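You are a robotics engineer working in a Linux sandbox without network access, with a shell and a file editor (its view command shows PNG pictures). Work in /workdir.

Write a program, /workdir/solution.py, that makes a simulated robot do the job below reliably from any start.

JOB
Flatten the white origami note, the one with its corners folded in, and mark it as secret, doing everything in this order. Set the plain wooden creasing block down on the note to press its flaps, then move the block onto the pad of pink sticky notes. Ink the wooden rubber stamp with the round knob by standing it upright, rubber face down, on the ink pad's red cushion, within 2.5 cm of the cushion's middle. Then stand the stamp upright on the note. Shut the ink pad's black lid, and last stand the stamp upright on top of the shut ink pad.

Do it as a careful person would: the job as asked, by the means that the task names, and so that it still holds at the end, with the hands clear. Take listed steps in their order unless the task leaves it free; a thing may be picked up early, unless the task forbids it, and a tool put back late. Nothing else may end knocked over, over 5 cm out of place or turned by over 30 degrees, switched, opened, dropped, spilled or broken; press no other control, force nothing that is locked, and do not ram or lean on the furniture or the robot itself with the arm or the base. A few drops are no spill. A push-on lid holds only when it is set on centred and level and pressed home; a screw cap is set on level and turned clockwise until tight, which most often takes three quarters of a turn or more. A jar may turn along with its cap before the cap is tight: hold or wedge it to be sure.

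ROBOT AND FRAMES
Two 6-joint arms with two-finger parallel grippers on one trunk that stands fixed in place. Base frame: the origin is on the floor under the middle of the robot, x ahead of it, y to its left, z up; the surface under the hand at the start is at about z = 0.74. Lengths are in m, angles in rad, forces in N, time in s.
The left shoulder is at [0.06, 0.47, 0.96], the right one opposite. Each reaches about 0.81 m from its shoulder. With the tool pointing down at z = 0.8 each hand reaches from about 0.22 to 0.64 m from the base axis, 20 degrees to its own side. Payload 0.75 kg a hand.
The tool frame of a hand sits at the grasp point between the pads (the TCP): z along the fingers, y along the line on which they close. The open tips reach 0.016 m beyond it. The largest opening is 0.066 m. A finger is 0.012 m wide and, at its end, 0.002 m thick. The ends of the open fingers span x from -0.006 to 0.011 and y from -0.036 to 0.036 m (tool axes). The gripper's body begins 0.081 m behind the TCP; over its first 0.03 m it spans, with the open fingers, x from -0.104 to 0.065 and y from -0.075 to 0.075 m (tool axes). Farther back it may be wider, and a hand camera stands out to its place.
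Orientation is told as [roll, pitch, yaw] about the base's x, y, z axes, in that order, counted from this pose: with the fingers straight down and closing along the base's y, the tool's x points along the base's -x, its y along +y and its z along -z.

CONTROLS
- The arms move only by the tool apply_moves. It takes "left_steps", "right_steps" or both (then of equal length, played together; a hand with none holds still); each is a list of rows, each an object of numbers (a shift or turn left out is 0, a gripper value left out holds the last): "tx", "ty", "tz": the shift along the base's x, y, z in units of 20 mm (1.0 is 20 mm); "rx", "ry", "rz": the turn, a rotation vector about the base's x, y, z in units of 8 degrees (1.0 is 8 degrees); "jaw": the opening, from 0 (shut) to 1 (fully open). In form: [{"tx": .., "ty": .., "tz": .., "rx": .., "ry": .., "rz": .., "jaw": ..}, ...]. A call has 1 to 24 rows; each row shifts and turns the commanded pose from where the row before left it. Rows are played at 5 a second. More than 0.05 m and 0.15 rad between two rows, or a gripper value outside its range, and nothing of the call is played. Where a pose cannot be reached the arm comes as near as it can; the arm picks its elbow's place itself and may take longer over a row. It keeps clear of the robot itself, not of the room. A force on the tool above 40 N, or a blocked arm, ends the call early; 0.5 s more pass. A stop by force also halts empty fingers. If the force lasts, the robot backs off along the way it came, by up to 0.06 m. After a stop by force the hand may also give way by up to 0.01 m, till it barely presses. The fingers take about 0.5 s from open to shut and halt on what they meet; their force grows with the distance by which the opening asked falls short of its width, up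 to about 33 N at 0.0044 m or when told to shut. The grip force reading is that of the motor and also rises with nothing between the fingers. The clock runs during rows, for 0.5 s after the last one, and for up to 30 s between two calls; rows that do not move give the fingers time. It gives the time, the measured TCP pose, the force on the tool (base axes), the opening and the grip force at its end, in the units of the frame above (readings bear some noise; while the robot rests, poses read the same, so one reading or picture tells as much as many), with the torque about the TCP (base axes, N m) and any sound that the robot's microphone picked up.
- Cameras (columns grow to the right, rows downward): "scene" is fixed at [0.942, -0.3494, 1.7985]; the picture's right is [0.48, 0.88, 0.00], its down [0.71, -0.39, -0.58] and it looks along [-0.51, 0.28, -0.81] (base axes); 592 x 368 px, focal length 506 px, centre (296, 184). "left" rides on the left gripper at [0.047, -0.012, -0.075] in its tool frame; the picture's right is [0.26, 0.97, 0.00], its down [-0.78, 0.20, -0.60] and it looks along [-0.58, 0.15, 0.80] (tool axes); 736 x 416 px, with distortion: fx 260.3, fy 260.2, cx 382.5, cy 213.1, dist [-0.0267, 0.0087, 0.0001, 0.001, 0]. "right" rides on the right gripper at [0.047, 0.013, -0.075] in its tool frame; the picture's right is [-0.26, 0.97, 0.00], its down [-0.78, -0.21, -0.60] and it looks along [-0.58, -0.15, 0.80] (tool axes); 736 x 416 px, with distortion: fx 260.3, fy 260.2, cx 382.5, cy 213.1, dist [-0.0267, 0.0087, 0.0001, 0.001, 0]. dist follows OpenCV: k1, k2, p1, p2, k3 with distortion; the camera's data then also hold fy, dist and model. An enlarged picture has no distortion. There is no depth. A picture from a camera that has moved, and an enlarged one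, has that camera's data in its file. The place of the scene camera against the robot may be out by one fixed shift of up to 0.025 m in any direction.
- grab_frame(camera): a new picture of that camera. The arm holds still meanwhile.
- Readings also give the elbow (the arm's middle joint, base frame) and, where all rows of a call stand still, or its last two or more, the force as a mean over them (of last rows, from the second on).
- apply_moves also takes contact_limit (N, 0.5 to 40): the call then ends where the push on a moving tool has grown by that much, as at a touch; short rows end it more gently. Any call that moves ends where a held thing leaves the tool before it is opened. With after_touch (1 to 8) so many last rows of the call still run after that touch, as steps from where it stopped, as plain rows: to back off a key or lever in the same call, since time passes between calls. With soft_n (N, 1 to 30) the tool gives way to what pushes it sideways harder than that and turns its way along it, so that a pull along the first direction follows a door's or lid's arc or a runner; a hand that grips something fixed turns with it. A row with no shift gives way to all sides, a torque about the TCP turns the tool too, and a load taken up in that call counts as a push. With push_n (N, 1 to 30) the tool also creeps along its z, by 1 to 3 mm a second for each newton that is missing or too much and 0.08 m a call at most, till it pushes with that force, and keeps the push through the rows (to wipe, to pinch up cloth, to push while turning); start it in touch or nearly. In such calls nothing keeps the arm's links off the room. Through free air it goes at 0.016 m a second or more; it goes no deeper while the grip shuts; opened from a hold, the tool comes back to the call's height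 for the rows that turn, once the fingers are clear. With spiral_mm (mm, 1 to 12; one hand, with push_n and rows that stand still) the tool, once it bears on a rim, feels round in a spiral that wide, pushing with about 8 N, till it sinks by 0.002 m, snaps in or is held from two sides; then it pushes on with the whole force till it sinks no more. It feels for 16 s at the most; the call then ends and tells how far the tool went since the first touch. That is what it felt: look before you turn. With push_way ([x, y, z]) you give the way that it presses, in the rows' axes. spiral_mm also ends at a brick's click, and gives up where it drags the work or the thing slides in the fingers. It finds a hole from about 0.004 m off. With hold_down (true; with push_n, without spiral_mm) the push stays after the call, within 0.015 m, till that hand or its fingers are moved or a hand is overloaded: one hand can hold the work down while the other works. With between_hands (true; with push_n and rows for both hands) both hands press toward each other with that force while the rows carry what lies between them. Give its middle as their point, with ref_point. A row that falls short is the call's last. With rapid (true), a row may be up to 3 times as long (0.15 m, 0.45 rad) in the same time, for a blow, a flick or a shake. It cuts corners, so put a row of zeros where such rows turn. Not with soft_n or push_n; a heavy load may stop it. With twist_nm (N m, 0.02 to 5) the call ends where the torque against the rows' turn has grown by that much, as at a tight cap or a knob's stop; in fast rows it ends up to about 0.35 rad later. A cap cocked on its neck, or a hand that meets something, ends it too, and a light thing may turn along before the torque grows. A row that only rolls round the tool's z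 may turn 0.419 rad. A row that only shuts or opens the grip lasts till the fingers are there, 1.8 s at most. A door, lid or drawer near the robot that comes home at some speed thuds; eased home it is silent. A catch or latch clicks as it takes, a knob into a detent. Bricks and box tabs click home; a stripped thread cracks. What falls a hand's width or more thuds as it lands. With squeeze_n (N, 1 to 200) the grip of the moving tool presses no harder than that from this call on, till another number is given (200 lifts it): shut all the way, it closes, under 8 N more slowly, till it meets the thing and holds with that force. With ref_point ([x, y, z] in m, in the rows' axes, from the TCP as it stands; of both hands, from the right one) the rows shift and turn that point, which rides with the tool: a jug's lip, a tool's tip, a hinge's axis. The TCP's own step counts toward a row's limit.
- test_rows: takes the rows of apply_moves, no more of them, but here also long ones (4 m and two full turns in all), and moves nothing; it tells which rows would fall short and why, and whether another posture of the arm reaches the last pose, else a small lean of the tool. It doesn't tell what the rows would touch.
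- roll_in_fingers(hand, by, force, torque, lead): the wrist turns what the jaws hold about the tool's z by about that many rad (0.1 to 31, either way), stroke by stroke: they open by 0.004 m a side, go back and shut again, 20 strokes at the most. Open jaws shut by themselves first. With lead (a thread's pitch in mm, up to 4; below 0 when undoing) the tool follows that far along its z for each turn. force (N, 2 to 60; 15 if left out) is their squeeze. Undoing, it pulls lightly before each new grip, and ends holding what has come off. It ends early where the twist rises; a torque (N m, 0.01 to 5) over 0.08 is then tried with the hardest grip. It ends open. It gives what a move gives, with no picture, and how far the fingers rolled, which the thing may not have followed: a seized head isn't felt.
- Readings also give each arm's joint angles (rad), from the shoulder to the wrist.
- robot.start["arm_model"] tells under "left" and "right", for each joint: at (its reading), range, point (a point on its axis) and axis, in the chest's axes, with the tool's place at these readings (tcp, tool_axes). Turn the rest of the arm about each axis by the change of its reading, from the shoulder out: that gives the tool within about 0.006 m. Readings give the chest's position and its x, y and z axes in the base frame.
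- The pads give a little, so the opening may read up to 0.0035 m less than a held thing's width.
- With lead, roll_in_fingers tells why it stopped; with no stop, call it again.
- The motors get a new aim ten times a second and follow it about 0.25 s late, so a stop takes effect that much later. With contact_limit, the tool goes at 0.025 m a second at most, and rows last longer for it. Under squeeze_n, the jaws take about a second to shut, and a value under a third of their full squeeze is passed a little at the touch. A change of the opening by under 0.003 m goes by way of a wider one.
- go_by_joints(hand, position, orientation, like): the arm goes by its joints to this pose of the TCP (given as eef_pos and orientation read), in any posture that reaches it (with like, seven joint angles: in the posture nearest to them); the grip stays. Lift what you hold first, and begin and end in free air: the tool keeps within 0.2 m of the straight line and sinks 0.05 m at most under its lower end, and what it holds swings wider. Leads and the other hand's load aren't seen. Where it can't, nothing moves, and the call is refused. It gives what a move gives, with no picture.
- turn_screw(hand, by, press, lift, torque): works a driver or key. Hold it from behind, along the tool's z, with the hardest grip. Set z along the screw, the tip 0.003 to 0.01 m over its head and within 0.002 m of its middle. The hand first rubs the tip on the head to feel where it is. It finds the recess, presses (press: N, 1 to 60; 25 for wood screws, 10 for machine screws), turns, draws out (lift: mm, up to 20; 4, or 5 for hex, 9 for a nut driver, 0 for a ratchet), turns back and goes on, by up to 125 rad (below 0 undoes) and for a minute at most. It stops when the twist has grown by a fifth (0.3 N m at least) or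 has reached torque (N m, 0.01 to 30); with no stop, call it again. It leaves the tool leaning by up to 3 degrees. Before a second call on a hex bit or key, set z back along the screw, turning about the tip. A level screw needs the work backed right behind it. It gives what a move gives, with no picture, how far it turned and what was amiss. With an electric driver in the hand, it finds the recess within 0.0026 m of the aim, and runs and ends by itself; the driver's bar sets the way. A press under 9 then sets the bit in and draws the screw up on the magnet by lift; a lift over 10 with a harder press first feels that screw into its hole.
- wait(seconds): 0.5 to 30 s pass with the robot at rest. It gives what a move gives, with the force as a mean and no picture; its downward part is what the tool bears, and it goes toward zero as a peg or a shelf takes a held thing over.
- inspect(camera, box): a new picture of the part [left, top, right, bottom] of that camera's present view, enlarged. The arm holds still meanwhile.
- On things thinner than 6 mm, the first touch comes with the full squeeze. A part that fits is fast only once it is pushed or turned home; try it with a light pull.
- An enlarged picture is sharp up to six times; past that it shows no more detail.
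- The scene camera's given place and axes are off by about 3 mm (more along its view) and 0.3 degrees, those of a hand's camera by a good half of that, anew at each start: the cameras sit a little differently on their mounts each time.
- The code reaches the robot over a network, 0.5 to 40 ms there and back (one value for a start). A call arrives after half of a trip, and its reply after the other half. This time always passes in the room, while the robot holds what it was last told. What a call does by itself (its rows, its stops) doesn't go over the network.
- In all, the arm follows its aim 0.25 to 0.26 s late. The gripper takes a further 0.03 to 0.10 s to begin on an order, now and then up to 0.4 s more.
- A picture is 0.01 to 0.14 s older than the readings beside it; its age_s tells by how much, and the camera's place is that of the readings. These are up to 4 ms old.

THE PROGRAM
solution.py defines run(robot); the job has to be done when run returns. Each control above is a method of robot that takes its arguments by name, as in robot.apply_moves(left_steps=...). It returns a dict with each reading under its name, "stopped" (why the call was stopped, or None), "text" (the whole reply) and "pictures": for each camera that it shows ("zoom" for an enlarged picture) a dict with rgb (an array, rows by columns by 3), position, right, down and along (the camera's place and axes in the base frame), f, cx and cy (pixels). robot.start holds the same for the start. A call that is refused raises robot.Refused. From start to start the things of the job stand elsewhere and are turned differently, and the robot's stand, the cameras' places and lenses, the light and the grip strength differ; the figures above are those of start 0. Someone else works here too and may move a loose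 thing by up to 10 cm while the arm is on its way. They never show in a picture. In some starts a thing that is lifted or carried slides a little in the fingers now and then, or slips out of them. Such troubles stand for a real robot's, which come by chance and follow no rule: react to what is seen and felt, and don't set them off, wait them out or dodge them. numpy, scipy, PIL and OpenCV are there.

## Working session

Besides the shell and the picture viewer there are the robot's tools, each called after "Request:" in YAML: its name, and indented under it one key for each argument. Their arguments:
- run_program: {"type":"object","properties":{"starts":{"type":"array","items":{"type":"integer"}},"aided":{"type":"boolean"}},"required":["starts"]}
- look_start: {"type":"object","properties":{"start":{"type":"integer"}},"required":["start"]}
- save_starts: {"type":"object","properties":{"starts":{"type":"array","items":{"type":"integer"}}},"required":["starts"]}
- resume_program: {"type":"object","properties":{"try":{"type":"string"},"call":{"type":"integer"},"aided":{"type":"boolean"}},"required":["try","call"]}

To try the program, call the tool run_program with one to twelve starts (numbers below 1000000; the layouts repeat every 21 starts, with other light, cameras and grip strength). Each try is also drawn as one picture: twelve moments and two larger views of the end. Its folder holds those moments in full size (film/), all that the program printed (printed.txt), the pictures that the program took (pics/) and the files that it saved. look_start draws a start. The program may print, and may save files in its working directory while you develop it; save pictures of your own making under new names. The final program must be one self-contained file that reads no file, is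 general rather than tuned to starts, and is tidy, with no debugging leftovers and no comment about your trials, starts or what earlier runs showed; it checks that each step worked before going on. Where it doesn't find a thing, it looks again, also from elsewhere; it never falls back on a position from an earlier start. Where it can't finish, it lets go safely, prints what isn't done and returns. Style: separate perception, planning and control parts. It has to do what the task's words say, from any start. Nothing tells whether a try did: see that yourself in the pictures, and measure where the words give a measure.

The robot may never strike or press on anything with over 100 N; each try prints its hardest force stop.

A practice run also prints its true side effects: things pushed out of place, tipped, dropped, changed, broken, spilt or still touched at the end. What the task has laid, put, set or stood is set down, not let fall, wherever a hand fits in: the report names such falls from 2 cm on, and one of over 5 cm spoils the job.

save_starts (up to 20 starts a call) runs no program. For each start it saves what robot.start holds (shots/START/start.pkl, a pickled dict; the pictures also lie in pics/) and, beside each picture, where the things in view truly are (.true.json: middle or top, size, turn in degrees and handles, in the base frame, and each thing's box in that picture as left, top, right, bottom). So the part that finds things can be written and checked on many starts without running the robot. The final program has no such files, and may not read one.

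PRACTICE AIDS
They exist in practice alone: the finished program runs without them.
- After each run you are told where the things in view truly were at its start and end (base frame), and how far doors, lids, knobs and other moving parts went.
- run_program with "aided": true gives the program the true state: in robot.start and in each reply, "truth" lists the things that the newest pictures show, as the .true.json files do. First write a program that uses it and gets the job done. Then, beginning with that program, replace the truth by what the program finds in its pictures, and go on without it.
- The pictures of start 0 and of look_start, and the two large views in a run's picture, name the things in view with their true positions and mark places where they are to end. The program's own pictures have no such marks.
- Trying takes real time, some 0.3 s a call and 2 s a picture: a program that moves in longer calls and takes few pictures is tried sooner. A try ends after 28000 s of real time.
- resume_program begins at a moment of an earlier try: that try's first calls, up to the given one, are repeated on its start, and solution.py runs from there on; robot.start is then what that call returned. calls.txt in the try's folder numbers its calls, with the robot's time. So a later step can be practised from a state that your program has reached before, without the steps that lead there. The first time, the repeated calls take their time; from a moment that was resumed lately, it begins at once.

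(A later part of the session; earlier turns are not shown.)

View /workdir/dev/v/m1.png

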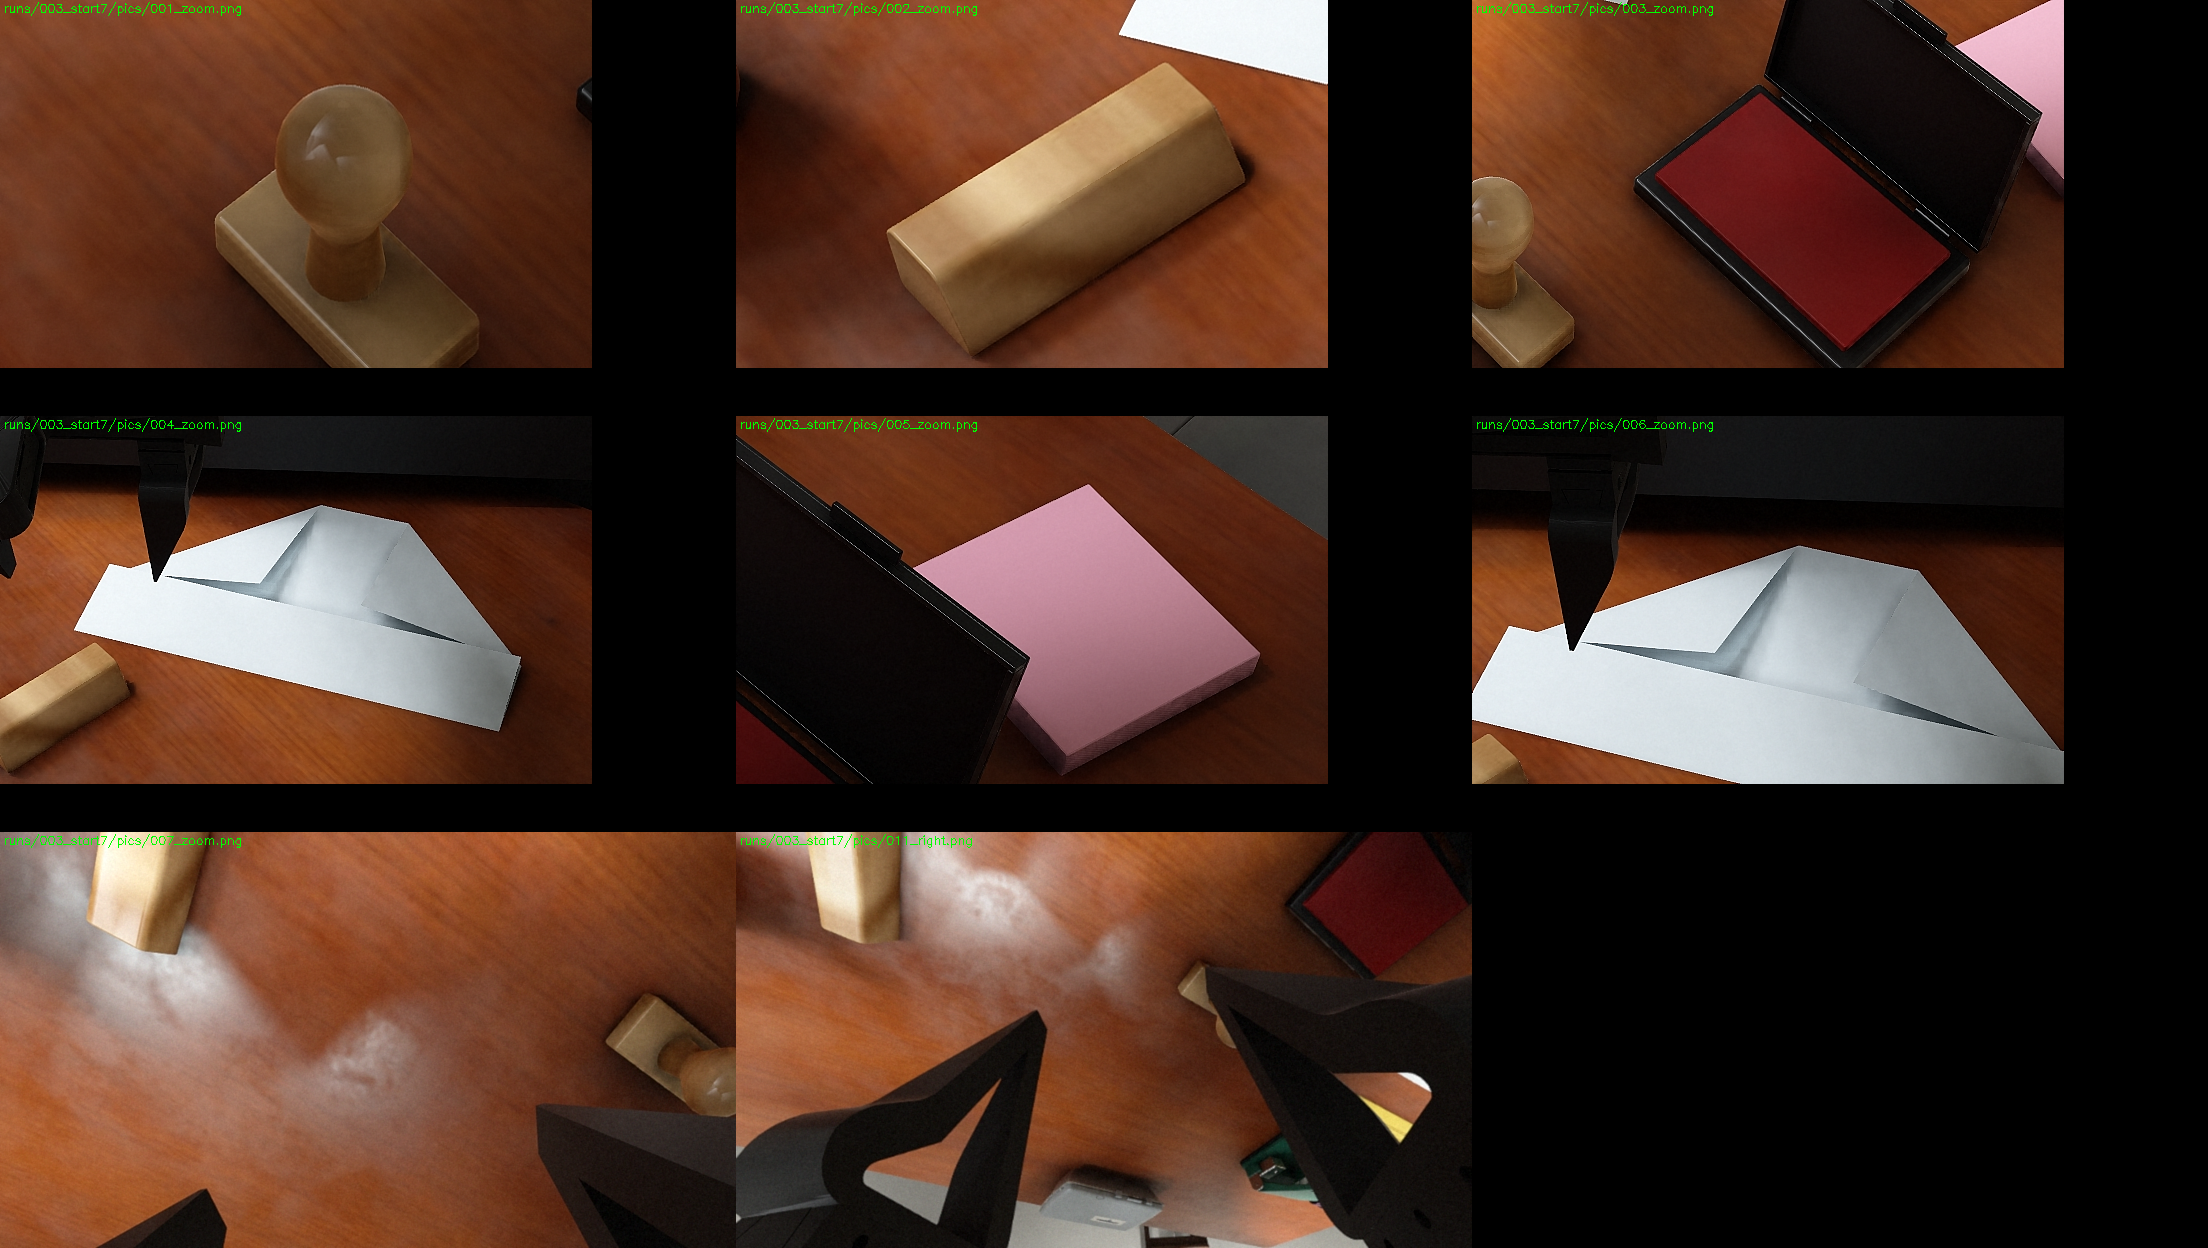

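View /workdir/runs/003_start7/film.png

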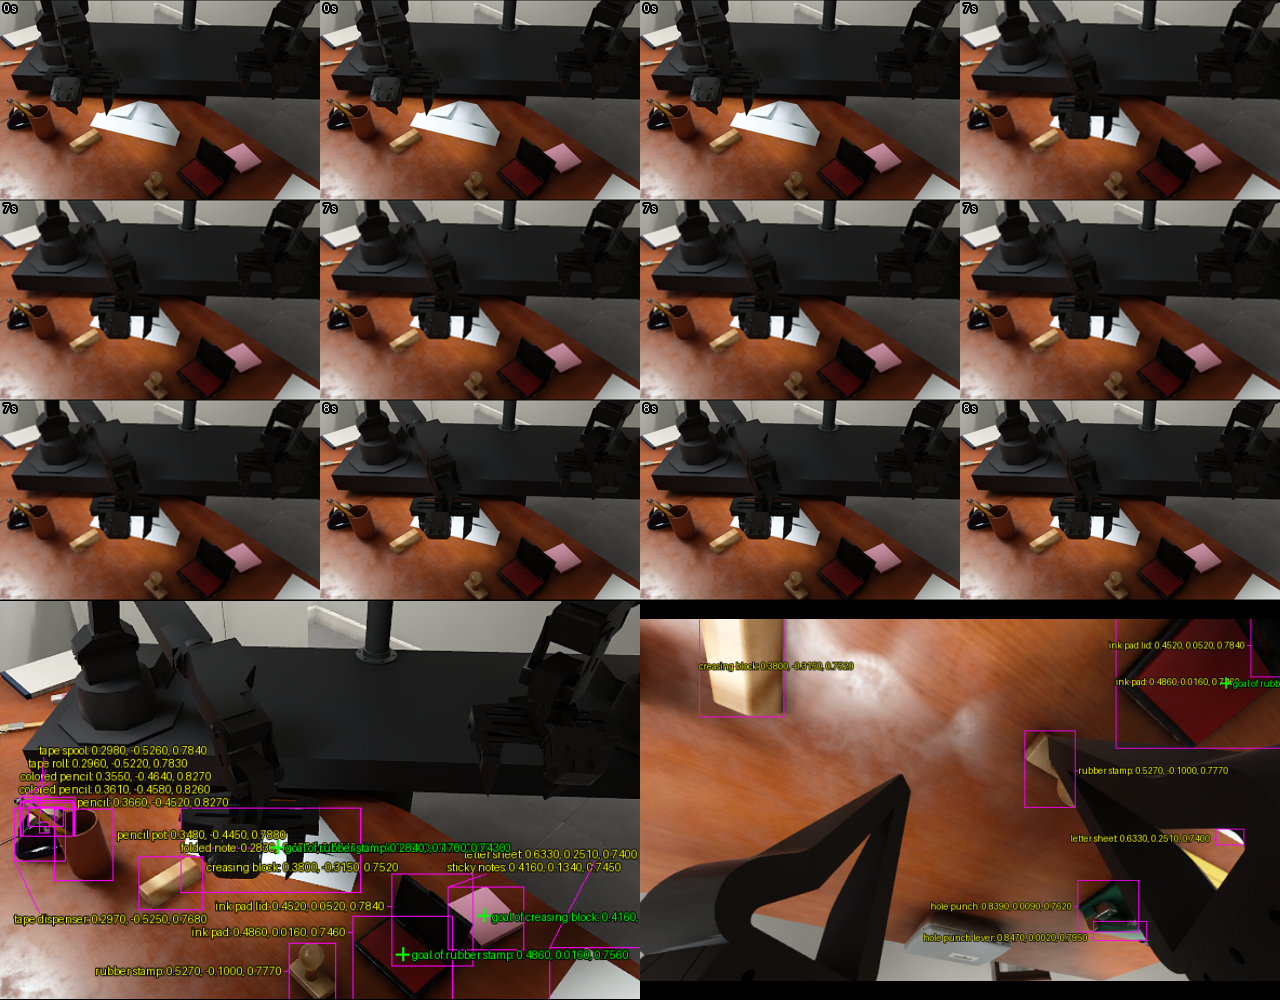

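```bash
cd /workdir; cat > dev/kin0.py <<'E'
import numpy as np, pickle, time
from scipy.spatial.transform import Rotation as Rot
DOWN=np.diag([-1.,1.,-1.])
def rotv(v): return Rot.from_rotvec(v).as_matrix()
def rz(a): return rotv([0,0,a])
def ry(a): return rotv([0,a,0])
def tool_rot(az,tilt,roll=0.):
    return rz(az)@ry(-tilt)@DOWN@rz(roll)
def fk(m,q,chest=np.array([0,0,0.96])):
    p=np.array(m['tcp']);R=np.array(m['tool_axes']).T
    for i in range(6,-1,-1):
        T=rotv(np.array(m['axis'][i])*(q[i]-m['at'][i])); o=np.array(m['point'][i])
        p=o+T@(p-o);R=T@R
    return p+chest,R
def pose(r,h): return np.array(r[h+'_eef_pos']),Rot.from_euler('xyz',r[h+'_orientation']).as_matrix()@DOWN
class Ctl:
    def __init__(s,robot): s.robot=robot;s.r=robot.start;s.log=[];s.truth={t['name']:t for t in robot.start.get('truth',[])}
    def upd(s,r):
        for t in r.get('truth',[]): s.truth[t['name']]=t
    def go(s,h,p,R=None,step=0.03,jaw=None,**kw):
        p0,R0=pose(s.r,h)
        d=np.array(p)-p0;w=Rot.from_matrix(R@R0.T).as_rotvec() if R is not None else np.zeros(3)
        n=int(max(1,np.ceil(np.linalg.norm(d)/step),np.ceil(np.linalg.norm(w)/0.14)))
        row=dict(zip(['tx','ty','tz','rx','ry','rz'],[float(x) for x in np.r_[d/n/0.02,w/n/np.radians(8)]]))
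        if jaw is not None: row['jaw']=jaw
        while n>0:
            s.r=s.robot.apply_moves(**{h+'_steps':[row]*min(n,24)},**kw);n-=24
            if s.r['stopped']: print('STOP',s.r['stopped']);break
        p1,R1=pose(s.r,h)
        print(h,'t',s.r['clock'],'to',np.round(p,4),'err mm',np.round((p1-p)*1e3,1),'deg',np.round(np.degrees(Rot.from_matrix(R1@(R if R is not None else R0).T).as_rotvec()),2),'F',s.r[h+'_contact_force'],'open',s.r[h+'_opening'],s.r[h+'_gripper_force'],[ (k,v) for k,v in s.r.items() if 'sound' in k])
        s.log.append(dict(kind='move',h=h,p=np.array(p),R=R,d=d,w=w,read={k:v for k,v in s.r.items() if k not in('pictures','truth','text')}))
    def keep(s,r,cam,tag):
        s.upd(r);c=list(r['pictures'].values())[0]
        s.log.append(dict(kind='pic',cam=cam,tag=tag,pic=c,truth=dict(s.truth),read={k:v for k,v in s.r.items() if k not in('pictures','truth','text')}))
        return c
    def grab(s,cam,tag=''): return s.keep(s.robot.grab_frame(camera=cam),cam,tag)
    def zoom(s,p,size,tag=''):
        c=s.robot.start['pictures']['scene'] if 'scene' in s.robot.start['pictures'] else s.grab('scene')
        d=np.array(p)-c['position'];z=d@c['along']
        u=c['cx']+c['f']*d@c['right']/z; v=c['cy']+c['f']*d@c['down']/z
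        hh=max(31,c['f']*size/2/z);hw=hh*592/368
        u=np.clip(u,hw,592-hw);v=np.clip(v,hh,368-hh)
        return s.keep(s.robot.inspect(camera='scene',box=[int(u-hw),int(v-hh),int(u+hw),int(v+hh)]),'zoom',tag)
    def save(s): pickle.dump(dict(log=s.log,start={k:v for k,v in s.robot.start.items()}),open('log.pkl','wb'))
SH={'left':np.array([0.06,0.47]),'right':np.array([0.06,-0.47])}
E
cat dev/kin0.py > solution.py; cat >> solution.py <<'E'
def run(robot):
    c=Ctl(robot);T=c.truth
    c.go('left',[0.36,0.42,1.02],tool_rot(0,0))
    c.go('right',[0.34,-0.48,1.05],tool_rot(0,0))
    c.grab('scene','park')
    for n,s in [('rubber stamp',0.11),('creasing block',0.11),('ink pad',0.2),('folded note',0.3),('sticky notes',0.13)]: c.zoom(T[n]['centre'],s,n)
    for h,names in [('right',['folded note','rubber stamp','creasing block']),('left',['sticky notes','ink pad','folded note'])]:
        for n in names:
            p=np.array(T[n]['centre']);d=p[:2]-SH[h];az=np.arctan2(d[1],d[0]);dist=np.linalg.norm(d)
            for tilt,roll,back in [(0,0,0.17),(0.6,0,0.17),(0.3,1.2,0.15),(0.3,-1.2,0.15)]:
                if n=='creasing block': tilt=0;back=0.17
                if dist>0.58: tilt=max(tilt,np.arcsin(min(0.8,(dist-0.53)/0.35)))
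                R=tool_rot(az,tilt,roll)
                q=p-R[:,2]*back+R[:,0]*0.02; q[2]=max(q[2],0.87)
                c.go(h,q,R); c.grab(h,n)
            c.zoom(pose(c.r,h)[0]+[0,0,0.06],0.25,'hand')
        c.go(h,[0.36,0.42 if h=='left' else -0.48,1.05],tool_rot(0,0))
    c.save()
E
```

```text
(no output)
```

Request:
run_program:
  starts: [5,14,15,20]
  aided: true

```text
start 5: the program ran to its end; ended at 76 s after 64 calls; force stops 0; side effects: none; picture: runs/004_start5/film.png
truly, at the start (base frame, m): creasing block middle [0.516, -0.265, 0.752], turned -54.0 degrees; folded note middle [0.283, -0.17, 0.744], its own corners [[0.296, -0.138, 0.761], [0.279, -0.204, 0.76], [0.257, -0.308, 0.752], [0.327, -0.037, 0.751]], 58% lying open; sticky notes middle [0.325, 0.089, 0.745], turned -174.0 degrees; rubber stamp middle [0.502, -0.157, 0.777], turned -135.0 degrees; ink pad middle [0.471, -0.013, 0.746], turned -148.0 degrees; ink pad lid middle [0.498, -0.055, 0.784], turned to 100.1 degrees (shut 0.0, open 178.0); pencil middle [0.367, -0.452, 0.827], turned -134.0 degrees; colored pencil middle [0.361, -0.458, 0.826], turned -135.0 degrees; colored pencil middle [0.355, -0.463, 0.827], turned -136.0 degrees; pencil pot middle [0.348, -0.445, 0.788], turned -135.0 degrees; eraser middle [0.319, -0.478, 0.749], turned -79.0 degrees; tape spool middle [0.298, -0.526, 0.784], turned -65.0 degrees; tape roll middle [0.296, -0.522, 0.783], turned -65.0 degrees; tape dispenser middle [0.297, -0.525, 0.768], turned -65.0 degrees; pen cap middle [0.251, -0.521, 0.745], turned 157.0 degrees; letter sheet middle [0.633, 0.251, 0.74], its own corners [[0.601, 0.425, 0.74], [0.457, 0.264, 0.74], [0.664, 0.077, 0.74], [0.809, 0.238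, 0.74]], 100% lying open
truly, at the end (base frame, m): creasing block middle [0.516, -0.265, 0.752], turned -54.0 degrees; folded note middle [0.283, -0.17, 0.744], its own corners [[0.296, -0.138, 0.761], [0.279, -0.204, 0.76], [0.257, -0.308, 0.752], [0.327, -0.037, 0.751]], 58% lying open; sticky notes middle [0.325, 0.089, 0.745], turned -174.0 degrees; rubber stamp middle [0.502, -0.157, 0.777], turned -135.0 degrees; ink pad middle [0.471, -0.013, 0.746], turned -148.0 degrees; ink pad lid middle [0.498, -0.055, 0.784], turned to 100.1 degrees (shut 0.0, open 178.0); colored pencil middle [0.355, -0.463, 0.827], turned -136.0 degrees; pencil middle [0.367, -0.452, 0.827], turned -134.0 degrees; colored pencil middle [0.361, -0.458, 0.826], turned -135.0 degrees; pencil pot middle [0.348, -0.445, 0.788], turned -135.0 degrees; tape spool middle [0.298, -0.526, 0.784], turned -65.0 degrees; tape roll middle [0.296, -0.522, 0.783], turned -65.0 degrees; eraser middle [0.319, -0.478, 0.749], turned -79.0 degrees; tape dispenser middle [0.297, -0.525, 0.768], turned -65.0 degrees; pen cap middle [0.251, -0.521, 0.745], turned 157.0 degrees; black pen middle [0.228, -0.575, 0.745], turned 157.0 degrees
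truly, parts that move: ink pad lid turns from 0 (shut) to 178 (open) degrees: 100.1 at the start, 100.1 to 100.1 on the way, 100.1 at the end; hole punch lever turns from 0 (shut) to 27 (open) degrees: -0 at the start, -0 to -0 on the way, -0 at the end; crayon case lid turns from 0 (shut) to 115 (open) degrees: -0 at the start, -0 to -0 on the way, -0 at the end
 0.9182] err mm [-2.  -2.4  7.8] deg [-1.96 -1.27 -0.51] F [-11.8, -9.7, -1.8] open 0.0659 0.0 []
right t 27.3 to [ 0.4709 -0.2018  0.9182] err mm [-1.4  1.3 -0.4] deg [-0.54  1.78 -0.62] F [-13.8, -7.7, -1.0] open 0.0659 0.0 []
right t 30.1 to [ 0.4978 -0.2732  0.922 ] err mm [2.5 0.3 0.4] deg [-1.2   0.14  0.89] F [-15.9, -7.3, -2.6] open 0.0659 0.1 []
right t 30.8 to [ 0.4978 -0.2732  0.922 ] err mm [ 1.7  0.9 -4.1] deg [-0.08  0.47 -0.09] F [10.8, 6.3, 3.8] open 0.0659 0.0 []
right t 33.2 to [ 0.5017 -0.251   0.922 ] err mm [-2.6 -2.2  4.7] deg [-1.01 -0.29 -0.26] F [-16.6, -9.2, -2.7] open 0.0659 0.0 []
right t 37.4 to [ 0.517 -0.285  0.922] err mm [0.4 1.1 0.2] deg [ 0.22  1.39 -0.25] F [-17.1, -5.1, -2.9] open 0.0659 0.1 []
right t 40.4 to [ 0.36 -0.48  1.05] err mm [ 6.1  0.7 -1.6] deg [-0.52  1.03  0.41] F [13.6, 0.1, 3.4] open 0.0659 0.1 []
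left t 43.3 to [0.3136 0.1054 0.915 ] err mm [-2.3  5.3  3.7] deg [-0.3   0.42  0.41] F [-8.5, 11.8, -1.6] open 0.0659 0.1 []
left t 44.9 to [0.2608 0.1814 0.874 ] err mm [ 2.  -3.6 -5.4] deg [ 1.1   0.12 -0.27] F [7.7, -9.4, -6.1] open 0.0659 0.0 []
left t 47.2 to [0.311  0.1417 0.8862] err mm [-1.   2.1  4.8] deg [-1.3   1.51 -0.16] F [-7.7, 10.7, -0.9] open 0.0659 0.0 []
left t 51.4 to [0.2804 0.1204 0.8862] err mm [1.8 0.4 0.2] deg [ 1.32  0.29 -0.6 ] F [-4.6, 8.6, 0.3] open 0.0659 0.1 []
left t 53.7 to [0.4258 0.0401 0.9023] err mm [-2.1 -2.1 -3.5] deg [0.05 1.2  0.06] F [-12.9, 14.1, -1.2] open 0.0659 0.0 []
left t 54.9 to [0.3981 0.0727 0.875 ] err mm [ -0.4   0.7 -13.6] deg [ 1.44  1.22 -0.3 ] F [9.9, -11.7, -5.6] open 0.0659 0.1 []
left t 57.2 to [0.4518 0.0384 0.887 ] err mm [ 2.5 -0.2 12.5] deg [-2.02  1.9  -0.14] F [-13.7, 15.6, -1.2] open 0.0659 0.1 []
left t 61.4 to [0.4234 0.0142 0.887 ] err mm [ 0.8  1.9 -0.1] deg [ 1.81  0.66 -0.46] F [-8.4, 12.9, 0.9] open 0.0659 0.0 []
left t 64.4 to [ 0.2534 -0.0851  0.8897] err mm [  1.1   5.  -18.5] deg [2.21 1.45 0.1 ] F [-0.6, 1.4, -4.4] open 0.0659 0.0 []
left t 65.4 to [ 0.246  -0.0638  0.873 ] err mm [-0.5 -4.2  0.1] deg [ 0.09  0.28 -0.48] F [7.5, -17.8, -4.3] open 0.0659 0.2 []
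left t 67.8 to [ 0.2776 -0.0979  0.8769] err mm [-1.6 -1.6 17.5] deg [-1.06  2.85 -1.12] F [-7.7, 19.5, -1.9] open 0.0659 0.0 []
left t 72.0 to [ 0.2424 -0.1101  0.8769] err mm [ 1.8  0.4 -0.7] deg [ 2.35  0.07 -0.12] F [-5.2, 21.2, -0.7] open 0.0659 0.0 []
left t 76.3 to [0.36 0.42 1.05] err mm [ 0.7 -5.2 -4.1] deg [-0.97  1.32  0.01] F [-1.2, 0.4, -7.8] open 0.0659 0.0 []

start 14: the program ran to its end; ended at 78 s after 64 calls; force stops 0; side effects: none; picture: runs/004_start14/film.png
truly, at the start (base frame, m): creasing block middle [0.468, -0.312, 0.752], turned -140.0 degrees; folded note middle [0.283, -0.1, 0.744], its own corners [[0.296, -0.067, 0.761], [0.279, -0.134, 0.76], [0.257, -0.237, 0.752], [0.327, 0.033, 0.751]], 58% lying open; sticky notes middle [0.355, 0.147, 0.745], turned -11.0 degrees; rubber stamp middle [0.506, -0.108, 0.777], turned -135.0 degrees; ink pad middle [0.5, 0.104, 0.746], turned -93.0 degrees; ink pad lid middle [0.55, 0.101, 0.784], turned to 100.1 degrees (shut 0.0, open 178.0); pencil middle [0.367, -0.381, 0.827], turned -134.0 degrees; colored pencil middle [0.361, -0.387, 0.826], turned -135.0 degrees; colored pencil middle [0.355, -0.393, 0.827], turned -136.0 degrees; pencil pot middle [0.348, -0.374, 0.788], turned -135.0 degrees; eraser middle [0.319, -0.407, 0.749], turned -79.0 degrees; tape spool middle [0.298, -0.455, 0.784], turned -65.0 degrees; tape roll middle [0.296, -0.451, 0.783], turned -65.0 degrees; tape dispenser middle [0.297, -0.455, 0.768], turned -65.0 degrees; pen cap middle [0.251, -0.45, 0.745], turned 157.0 degrees; black pen middle [0.228, -0.504, 0.745], turned 157.0 degrees
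truly, at the end (base frame, m): creasing block middle [0.468, -0.312, 0.752], turned -140.0 degrees; folded note middle [0.283, -0.1, 0.744], its own corners [[0.296, -0.067, 0.761], [0.279, -0.134, 0.76], [0.257, -0.237, 0.752], [0.327, 0.033, 0.751]], 58% lying open; sticky notes middle [0.355, 0.147, 0.745], turned -11.0 degrees; rubber stamp middle [0.506, -0.108, 0.777], turned -135.0 degrees; ink pad middle [0.5, 0.104, 0.746], turned -93.0 degrees; ink pad lid middle [0.55, 0.101, 0.784], turned to 100.1 degrees (shut 0.0, open 178.0); colored pencil middle [0.355, -0.393, 0.827], turned -136.0 degrees; colored pencil middle [0.361, -0.387, 0.826], turned -135.0 degrees; pencil middle [0.367, -0.381, 0.827], turned -134.0 degrees; tape spool middle [0.298, -0.455, 0.784], turned -65.0 degrees; tape roll middle [0.296, -0.451, 0.783], turned -65.0 degrees; pencil pot middle [0.348, -0.374, 0.788], turned -135.0 degrees; tape dispenser middle [0.297, -0.455, 0.768], turned -65.0 degrees; eraser middle [0.319, -0.407, 0.749], turned -79.0 degrees; pen cap middle [0.251, -0.45, 0.745], turned 157.0 degrees; black pen middle [0.228, -0.504, 0.745], turned 157.0 degrees
truly, parts that move: ink pad lid turns from 0 (shut) to 178 (open) degrees: 100.1 at the start, 100.1 to 100.1 on the way, 100.1 at the end; crayon case lid turns from 0 (shut) to 115 (open) degrees: -0 at the start, -0 to -0 on the way, -0 at the end
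err mm [-1.  -1.8  7.4] deg [-1.95 -1.55 -0.15] F [-14.6, -12.9, -3.7] open 0.0661 0.1 []
right t 28.3 to [ 0.478  -0.1548  0.9182] err mm [-0.3  1.1 -0.1] deg [-0.44  1.82 -0.66] F [-8.8, -5.1, -0.5] open 0.0661 0.1 []
right t 31.1 to [ 0.4493 -0.3192  0.922 ] err mm [ 3.7  2.8 -6.5] deg [-1.35  0.76  0.61] F [16.7, 7.1, -2.1] open 0.0661 0.0 []
right t 31.9 to [ 0.4493 -0.3192  0.922 ] err mm [-1.2 -0.7  0.4] deg [-0.56  0.65 -0.14] F [16.9, 7.6, 0.1] open 0.0661 0.1 []
right t 34.3 to [ 0.4545 -0.2972  0.922 ] err mm [-2.5 -3.   9.1] deg [-1.95 -0.84 -0.27] F [-16.5, -8.4, -4.0] open 0.0661 0.0 []
right t 38.5 to [ 0.468 -0.332  0.922] err mm [-0.4  1.6  0.5] deg [ 0.01  1.72 -0.26] F [-13.2, -2.6, -1.2] open 0.0661 0.0 []
right t 41.6 to [ 0.36 -0.48  1.05] err mm [ 8.   1.4 -3. ] deg [-0.92  0.91  0.64] F [10.2, 0.1, 0.8] open 0.0661 0.0 []
left t 44.1 to [0.3415 0.1618 0.915 ] err mm [-2.8  5.4  2.6] deg [-0.36  0.22  0.5 ] F [-10.2, 11.3, -0.5] open 0.0661 0.0 []
left t 45.7 to [0.2791 0.2301 0.874 ] err mm [ 2.1 -3.5 -5.5] deg [ 0.85  0.51 -0.58] F [8.4, -9.6, -5.5] open 0.0661 0.0 []
left t 48.1 to [0.3342 0.1974 0.8862] err mm [-0.9  3.   6.1] deg [-1.77  1.02 -0.08] F [-9.6, 10.3, -0.5] open 0.0661 0.0 []
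left t 52.3 to [0.3067 0.1723 0.8862] err mm [ 0.  -0.5  1.3] deg [ 0.95  0.03 -0.56] F [-6.9, 9.4, -0.1] open 0.0661 0.1 []
left t 54.5 to [0.4846 0.1168 0.916 ] err mm [-3.  -3.4 -3.6] deg [-0.    0.89  0.4 ] F [-22.8, 17.4, -4.8] open 0.0661 0.1 []
left t 56.1 to [0.4135 0.1759 0.875 ] err mm [  3.1   1.8 -10.9] deg [1.32 1.21 0.15] F [12.7, -9.1, -5.5] open 0.0661 0.2 []
left t 58.5 to [0.4725 0.1511 0.8872] err mm [-1.5  0.2 12.3] deg [-1.86  1.73 -0.36] F [-14.7, 12.4, -0.9] open 0.0661 0.1 []
left t 62.7 to [0.4487 0.1224 0.8872] err mm [ 2.   0.9 -0.8] deg [ 1.73  0.6  -0.68] F [-15.0, 13.1, -0.5] open 0.0661 0.0 []
left t 65.8 to [ 0.2614 -0.0448  0.9046] err mm [ 1.6  0.9 -1.1] deg [0.12 1.19 0.54] F [-8.4, 20.8, -2.7] open 0.0661 0.1 []
left t 67.0 to [0.242  0.0048 0.873 ] err mm [ -0.2  -1.7 -14.2] deg [ 2.22  0.61 -0.14] F [6.8, -15.4, -6.5] open 0.0661 0.1 []
left t 69.4 to [ 0.2817 -0.0455  0.8852] err mm [-3.   0.3 14. ] deg [-1.37  2.74 -0.85] F [-9.6, 19.6, -2.4] open 0.0661 0.1 []
left t 73.6 to [ 0.247  -0.0591  0.8852] err mm [ 2.5 -0.  -0.5] deg [ 1.86  0.04 -0.33] F [-6.9, 22.1, -1.9] open 0.0661 0.0 []
left t 77.8 to [0.36 0.42 1.05] err mm [-2.4 -6.6 -5. ] deg [-0.69  1.89  0.3 ] F [1.1, -1.2, -9.6] open 0.0661 0.0 []

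start 15: the program ran to its end; ended at 78 s after 64 calls; force stops 0; side effects: none; picture: runs/004_start15/film.png
truly, at the start (base frame, m): creasing block middle [0.409, -0.209, 0.752], turned 17.0 degrees; folded note middle [0.319, -0.064, 0.744], its own corners [[0.331, -0.032, 0.761], [0.314, -0.098, 0.76], [0.292, -0.202, 0.752], [0.362, 0.069, 0.751]], 58% lying open; sticky notes middle [0.332, 0.202, 0.745], turned -141.0 degrees; rubber stamp middle [0.511, -0.184, 0.777], turned -135.0 degrees; ink pad middle [0.54, 0.066, 0.746], turned 27.0 degrees; ink pad lid middle [0.517, 0.111, 0.784], turned to 100.1 degrees (shut 0.0, open 178.0); pencil middle [0.402, -0.346, 0.827], turned -134.0 degrees; colored pencil middle [0.396, -0.352, 0.826], turned -135.0 degrees; colored pencil middle [0.39, -0.357, 0.827], turned -136.0 degrees; pencil pot middle [0.383, -0.339, 0.788], turned -135.0 degrees; eraser middle [0.354, -0.372, 0.749], turned -79.0 degrees; tape spool middle [0.333, -0.42, 0.784], turned -65.0 degrees; tape roll middle [0.331, -0.416, 0.783], turned -65.0 degrees; tape dispenser middle [0.332, -0.419, 0.768], turned -65.0 degrees; pen cap middle [0.286, -0.415, 0.745], turned 157.0 degrees
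truly, at the end (base frame, m): creasing block middle [0.409, -0.209, 0.752], turned 17.0 degrees; folded note middle [0.319, -0.064, 0.744], its own corners [[0.331, -0.032, 0.761], [0.314, -0.098, 0.76], [0.292, -0.202, 0.752], [0.362, 0.069, 0.751]], 58% lying open; sticky notes middle [0.332, 0.202, 0.745], turned -141.0 degrees; rubber stamp middle [0.511, -0.184, 0.777], turned -135.0 degrees; ink pad middle [0.54, 0.066, 0.746], turned 27.0 degrees; ink pad lid middle [0.517, 0.111, 0.784], turned to 100.1 degrees (shut 0.0, open 178.0); colored pencil middle [0.39, -0.357, 0.827], turned -136.0 degrees; colored pencil middle [0.396, -0.352, 0.826], turned -135.0 degrees; pencil middle [0.402, -0.346, 0.827], turned -134.0 degrees; tape spool middle [0.333, -0.42, 0.784], turned -65.0 degrees; tape roll middle [0.331, -0.416, 0.783], turned -65.0 degrees; tape dispenser middle [0.332, -0.419, 0.768], turned -65.0 degrees; pencil pot middle [0.383, -0.339, 0.788], turned -135.0 degrees; eraser middle [0.354, -0.372, 0.749], turned -79.0 degrees; pen cap middle [0.286, -0.415, 0.745], turned 157.0 degrees; black pen middle [0.263, -0.469, 0.745], turned 157.0 degrees
truly, parts that move: ink pad lid turns from 0 (shut) to 178 (open) degrees: 100.1 at the start, 100.1 to 100.1 on the way, 100.1 at the end; crayon case lid turns from 0 (shut) to 115 (open) degrees: -0 at the start, -0 to -0 on the way, -0 at the end
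82] err mm [-2.4 -0.6  7.3] deg [-1.77 -1.22 -0.43] F [-13.2, -9.9, -2.0] open 0.0661 0.1 []
right t 29.0 to [ 0.4777 -0.2272  0.9182] err mm [-1.8  0.9 -1.5] deg [-0.3   1.67 -0.52] F [-14.1, -8.2, -2.0] open 0.0661 0.1 []
right t 31.6 to [ 0.393 -0.221  0.922] err mm [ 4.3 -1.4 -9.1] deg [-1.71  0.93  0.64] F [11.2, 7.5, -2.5] open 0.0661 0.1 []
right t 32.4 to [ 0.393 -0.221  0.922] err mm [1.2 0.2 0.8] deg [-0.39 -0.15  0.11] F [15.3, 10.9, 0.1] open 0.0661 0.1 []
right t 34.8 to [ 0.392  -0.1984  0.922 ] err mm [-2.4 -0.2  9. ] deg [-1.5  -1.43 -0.25] F [-13.3, -11.1, -2.8] open 0.0661 0.0 []
right t 39.0 to [ 0.4144 -0.2283  0.922 ] err mm [-2.   2.9  0.3] deg [-0.61  1.79 -0.24] F [-13.7, -8.8, -2.1] open 0.0661 0.0 []
right t 42.4 to [ 0.36 -0.48  1.05] err mm [ 2.7  3.  -7.1] deg [-0.93  2.    0.93] F [-0.1, 0.3, -8.9] open 0.0661 0.1 []
left t 44.6 to [0.3178 0.216  0.915 ] err mm [-2.6  7.   2.8] deg [-0.45  0.28  0.29] F [-10.2, 9.0, -0.7] open 0.0661 0.1 []
left t 46.2 to [0.2519 0.281  0.874 ] err mm [ 3.  -4.9 -0.2] deg [ 0.83  0.3  -0.09] F [9.9, -8.5, -4.7] open 0.0661 0.0 []
left t 48.8 to [0.3086 0.2512 0.8862] err mm [-3.3  0.9  0.7] deg [-1.17  1.39 -0.72] F [-9.1, 8.6, -1.5] open 0.0661 0.0 []
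left t 53.0 to [0.2824 0.2247 0.8862] err mm [-0.2  1.5  0. ] deg [ 1.45  0.63 -0.3 ] F [-7.3, 10.9, -0.8] open 0.0661 0.2 []
left t 55.3 to [0.4891 0.1088 0.9037] err mm [-1.6 -1.  -3.3] deg [0.12 1.17 0.19] F [-17.3, 14.2, -1.7] open 0.0661 0.1 []
left t 56.5 to [0.4539 0.1384 0.875 ] err mm [  1.5  -1.2 -14.7] deg [ 1.22  1.3  -0.13] F [13.2, -10.5, -6.1] open 0.0661 0.1 []
left t 58.9 to [0.5128 0.1133 0.8872] err mm [-0.8 -0.7 14.3] deg [-2.21  1.93 -0.32] F [-18.2, 14.0, -2.0] open 0.0661 0.1 []
left t 63.2 to [0.4888 0.0847 0.8872] err mm [ 0.5  2.9 -0.9] deg [ 1.75  0.93 -0.62] F [-17.2, 16.9, -1.4] open 0.0661 0.0 []
left t 66.3 to [ 0.297  -0.0186  0.9076] err mm [  3.5   2.8 -12.7] deg [1.04 2.09 0.58] F [-4.9, 9.8, -6.4] open 0.0661 0.1 []
left t 67.7 to [0.2699 0.0372 0.873 ] err mm [ 0.5 -3.   1.5] deg [ 0.55 -0.21 -0.5 ] F [6.5, -15.8, -6.2] open 0.0661 0.1 []
left t 70.1 to [ 0.3134 -0.0098  0.8852] err mm [-3.   1.6 12.7] deg [-1.35  2.37 -0.14] F [-9.7, 17.9, -0.6] open 0.0661 0.0 []
left t 74.3 to [ 0.2799 -0.026   0.8852] err mm [ 1.5  0.7 -0.1] deg [ 2.07  0.31 -0.86] F [-7.0, 17.4, -0.4] open 0.0661 0.2 []
left t 78.3 to [0.36 0.42 1.05] err mm [ 0.4 -7.8 -5.9] deg [-0.58  1.77  0.3 ] F [0.5, -0.6, -9.4] open 0.0661 0.1 []

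start 20: the program ran to its end; ended at 74 s after 64 calls; force stops 0; side effects: none; picture: runs/004_start20/film.png
truly, at the start (base frame, m): creasing block middle [0.474, -0.289, 0.752], turned -98.0 degrees; folded note middle [0.354, -0.1, 0.744], its own corners [[0.367, -0.068, 0.761], [0.35, -0.134, 0.76], [0.327, -0.237, 0.752], [0.398, 0.033, 0.751]], 58% lying open; sticky notes middle [0.438, 0.232, 0.745], turned 158.0 degrees; rubber stamp middle [0.582, -0.111, 0.777], turned -135.0 degrees; ink pad middle [0.584, 0.013, 0.746], turned 142.0 degrees; ink pad lid middle [0.553, -0.027, 0.784], turned to 100.1 degrees (shut 0.0, open 178.0); pencil middle [0.437, -0.381, 0.827], turned -134.0 degrees; colored pencil middle [0.432, -0.387, 0.826], turned -135.0 degrees; colored pencil middle [0.426, -0.393, 0.827], turned -136.0 degrees; pencil pot middle [0.419, -0.374, 0.788], turned -135.0 degrees; eraser middle [0.389, -0.407, 0.749], turned -79.0 degrees; tape spool middle [0.369, -0.455, 0.784], turned -65.0 degrees; tape roll middle [0.367, -0.451, 0.783], turned -65.0 degrees; tape dispenser middle [0.368, -0.455, 0.768], turned -65.0 degrees; pen cap middle [0.321, -0.45, 0.745], turned 157.0 degrees; black pen middle [0.298, -0.505, 0.745], turned 157.0 degrees
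truly, at the end (base frame, m): creasing block middle [0.474, -0.289, 0.752], turned -98.0 degrees; folded note middle [0.354, -0.1, 0.744], its own corners [[0.367, -0.068, 0.761], [0.35, -0.134, 0.76], [0.327, -0.237, 0.752], [0.398, 0.033, 0.751]], 58% lying open; sticky notes middle [0.438, 0.232, 0.745], turned 158.0 degrees; rubber stamp middle [0.582, -0.111, 0.777], turned -135.0 degrees; ink pad middle [0.584, 0.013, 0.746], turned 142.0 degrees; ink pad lid middle [0.553, -0.027, 0.784], turned to 100.1 degrees (shut 0.0, open 178.0); colored pencil middle [0.426, -0.393, 0.827], turned -136.0 degrees; colored pencil middle [0.432, -0.387, 0.826], turned -135.0 degrees; pencil middle [0.437, -0.381, 0.827], turned -134.0 degrees; tape spool middle [0.369, -0.455, 0.784], turned -65.0 degrees; tape roll middle [0.367, -0.451, 0.783], turned -65.0 degrees; pencil pot middle [0.419, -0.374, 0.788], turned -135.0 degrees; tape dispenser middle [0.368, -0.455, 0.768], turned -65.0 degrees; pen cap middle [0.321, -0.45, 0.745], turned 157.0 degrees; eraser middle [0.389, -0.407, 0.749], turned -79.0 degrees; black pen middle [0.298, -0.505, 0.745], turned 157.0 degrees
truly, parts that move: ink pad lid turns from 0 (shut) to 178 (open) degrees: 100.1 at the start, 100.1 to 100.1 on the way, 100.1 at the end; crayon case lid turns from 0 (shut) to 115 (open) degrees: -0 at the start, -0 to -0 on the way, -0 at the end
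2 -0.1247  0.9181] err mm [-0.7 -0.2 12.8] deg [-2.28 -1.65 -0.53] F [-15.2, -11.7, -3.4] open 0.066 0.1 []
right t 26.7 to [ 0.5503 -0.1554  0.9181] err mm [-0.1  1.2  0.5] deg [-0.41  1.83 -0.58] F [-11.7, -6.1, 0.6] open 0.066 0.1 []
right t 29.4 to [ 0.4557 -0.297   0.922 ] err mm [ 2.1  1.3 -8.7] deg [-1.78  1.03  0.93] F [15.1, 7.4, -3.5] open 0.066 0.0 []
right t 30.1 to [ 0.4557 -0.297   0.922 ] err mm [-0.6 -1.3 -0.4] deg [ 0.01  0.56 -0.41] F [15.2, 6.9, -0.2] open 0.066 0.1 []
right t 32.7 to [ 0.4599 -0.2748  0.922 ] err mm [-0.7 -1.  11.7] deg [-2.19 -0.89  0.2 ] F [-6.0, -2.3, 1.7] open 0.066 0.0 []
right t 36.8 to [ 0.4748 -0.309   0.922 ] err mm [-0.7  2.   1.3] deg [-0.01  1.72 -0.58] F [-13.6, -4.8, -1.9] open 0.066 0.0 []
right t 39.7 to [ 0.36 -0.48  1.05] err mm [ 6.4  3.9 -4.5] deg [-0.87  1.31  0.93] F [13.1, 0.7, 3.3] open 0.066 0.0 []
left t 41.8 to [0.4211 0.2427 0.915 ] err mm [-4.8  5.5  2.3] deg [-0.34  0.21  0.51] F [-13.0, 9.0, -0.3] open 0.066 0.1 []
left t 43.3 to [0.3428 0.2919 0.874 ] err mm [ 3.4 -3.4 -4.5] deg [ 0.86  0.47 -0.26] F [11.2, -6.1, -6.0] open 0.066 0.1 []
left t 45.6 to [0.4046 0.2751 0.8862] err mm [-2.2  1.5  3.9] deg [-1.84  1.18 -0.26] F [-11.5, 6.5, -0.6] open 0.066 0.0 []
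left t 49.8 to [0.3847 0.2435 0.8862] err mm [-0.2  0.4  0.7] deg [ 1.33  0.67 -0.66] F [-10.5, 8.5, -0.7] open 0.066 0.1 []
left t 52.3 to [0.5102 0.0774 0.8864] err mm [ 0.1  1.8 -3.7] deg [0.13 1.16 0.12] F [-15.5, 12.9, 0.2] open 0.066 0.0 []
left t 53.0 to [0.4992 0.0869 0.875 ] err mm [  1.   -1.2 -19.6] deg [ 1.51  1.73 -0.1 ] F [15.8, -12.5, -5.9] open 0.066 0.1 []
left t 55.3 to [0.5381 0.0778 0.8748] err mm [-1.5 -3.1 20.1] deg [-2.23  1.8  -1.25] F [-18.9, 14.7, -1.4] open 0.066 0.0 []
left t 59.6 to [0.5135 0.0497 0.8748] err mm [1.1 1.7 0.5] deg [ 1.95  0.58 -0.13] F [-16.6, 15.8, -0.8] open 0.066 0.1 []
left t 62.6 to [ 0.3205 -0.0351  0.8988] err mm [  0.5   1.  -15.1] deg [1.59 2.25 0.21] F [-3.3, 7.0, -6.5] open 0.066 0.1 []
left t 63.7 to [ 0.3024 -0.      0.873 ] err mm [ 2.4 -1.7  1.4] deg [ 0.36 -0.08 -0.32] F [7.6, -15.1, -4.2] open 0.066 0.0 []
left t 66.0 to [ 0.3455 -0.0429  0.8839] err mm [-3.6  1.2 14. ] deg [-1.34  2.56 -0.46] F [-11.3, 20.0, -1.8] open 0.066 0.0 []
left t 70.1 to [ 0.3124 -0.06    0.8839] err mm [2.9 0.3 0.3] deg [ 2.04  0.27 -0.4 ] F [-10.4, 22.5, -1.5] open 0.066 0.1 []
left t 74.0 to [0.36 0.42 1.05] err mm [ 0.5 -5.7 -3.4] deg [-0.69  2.    0.13] F [0.0, -0.6, -8.6] open 0.066 0.0 []
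```

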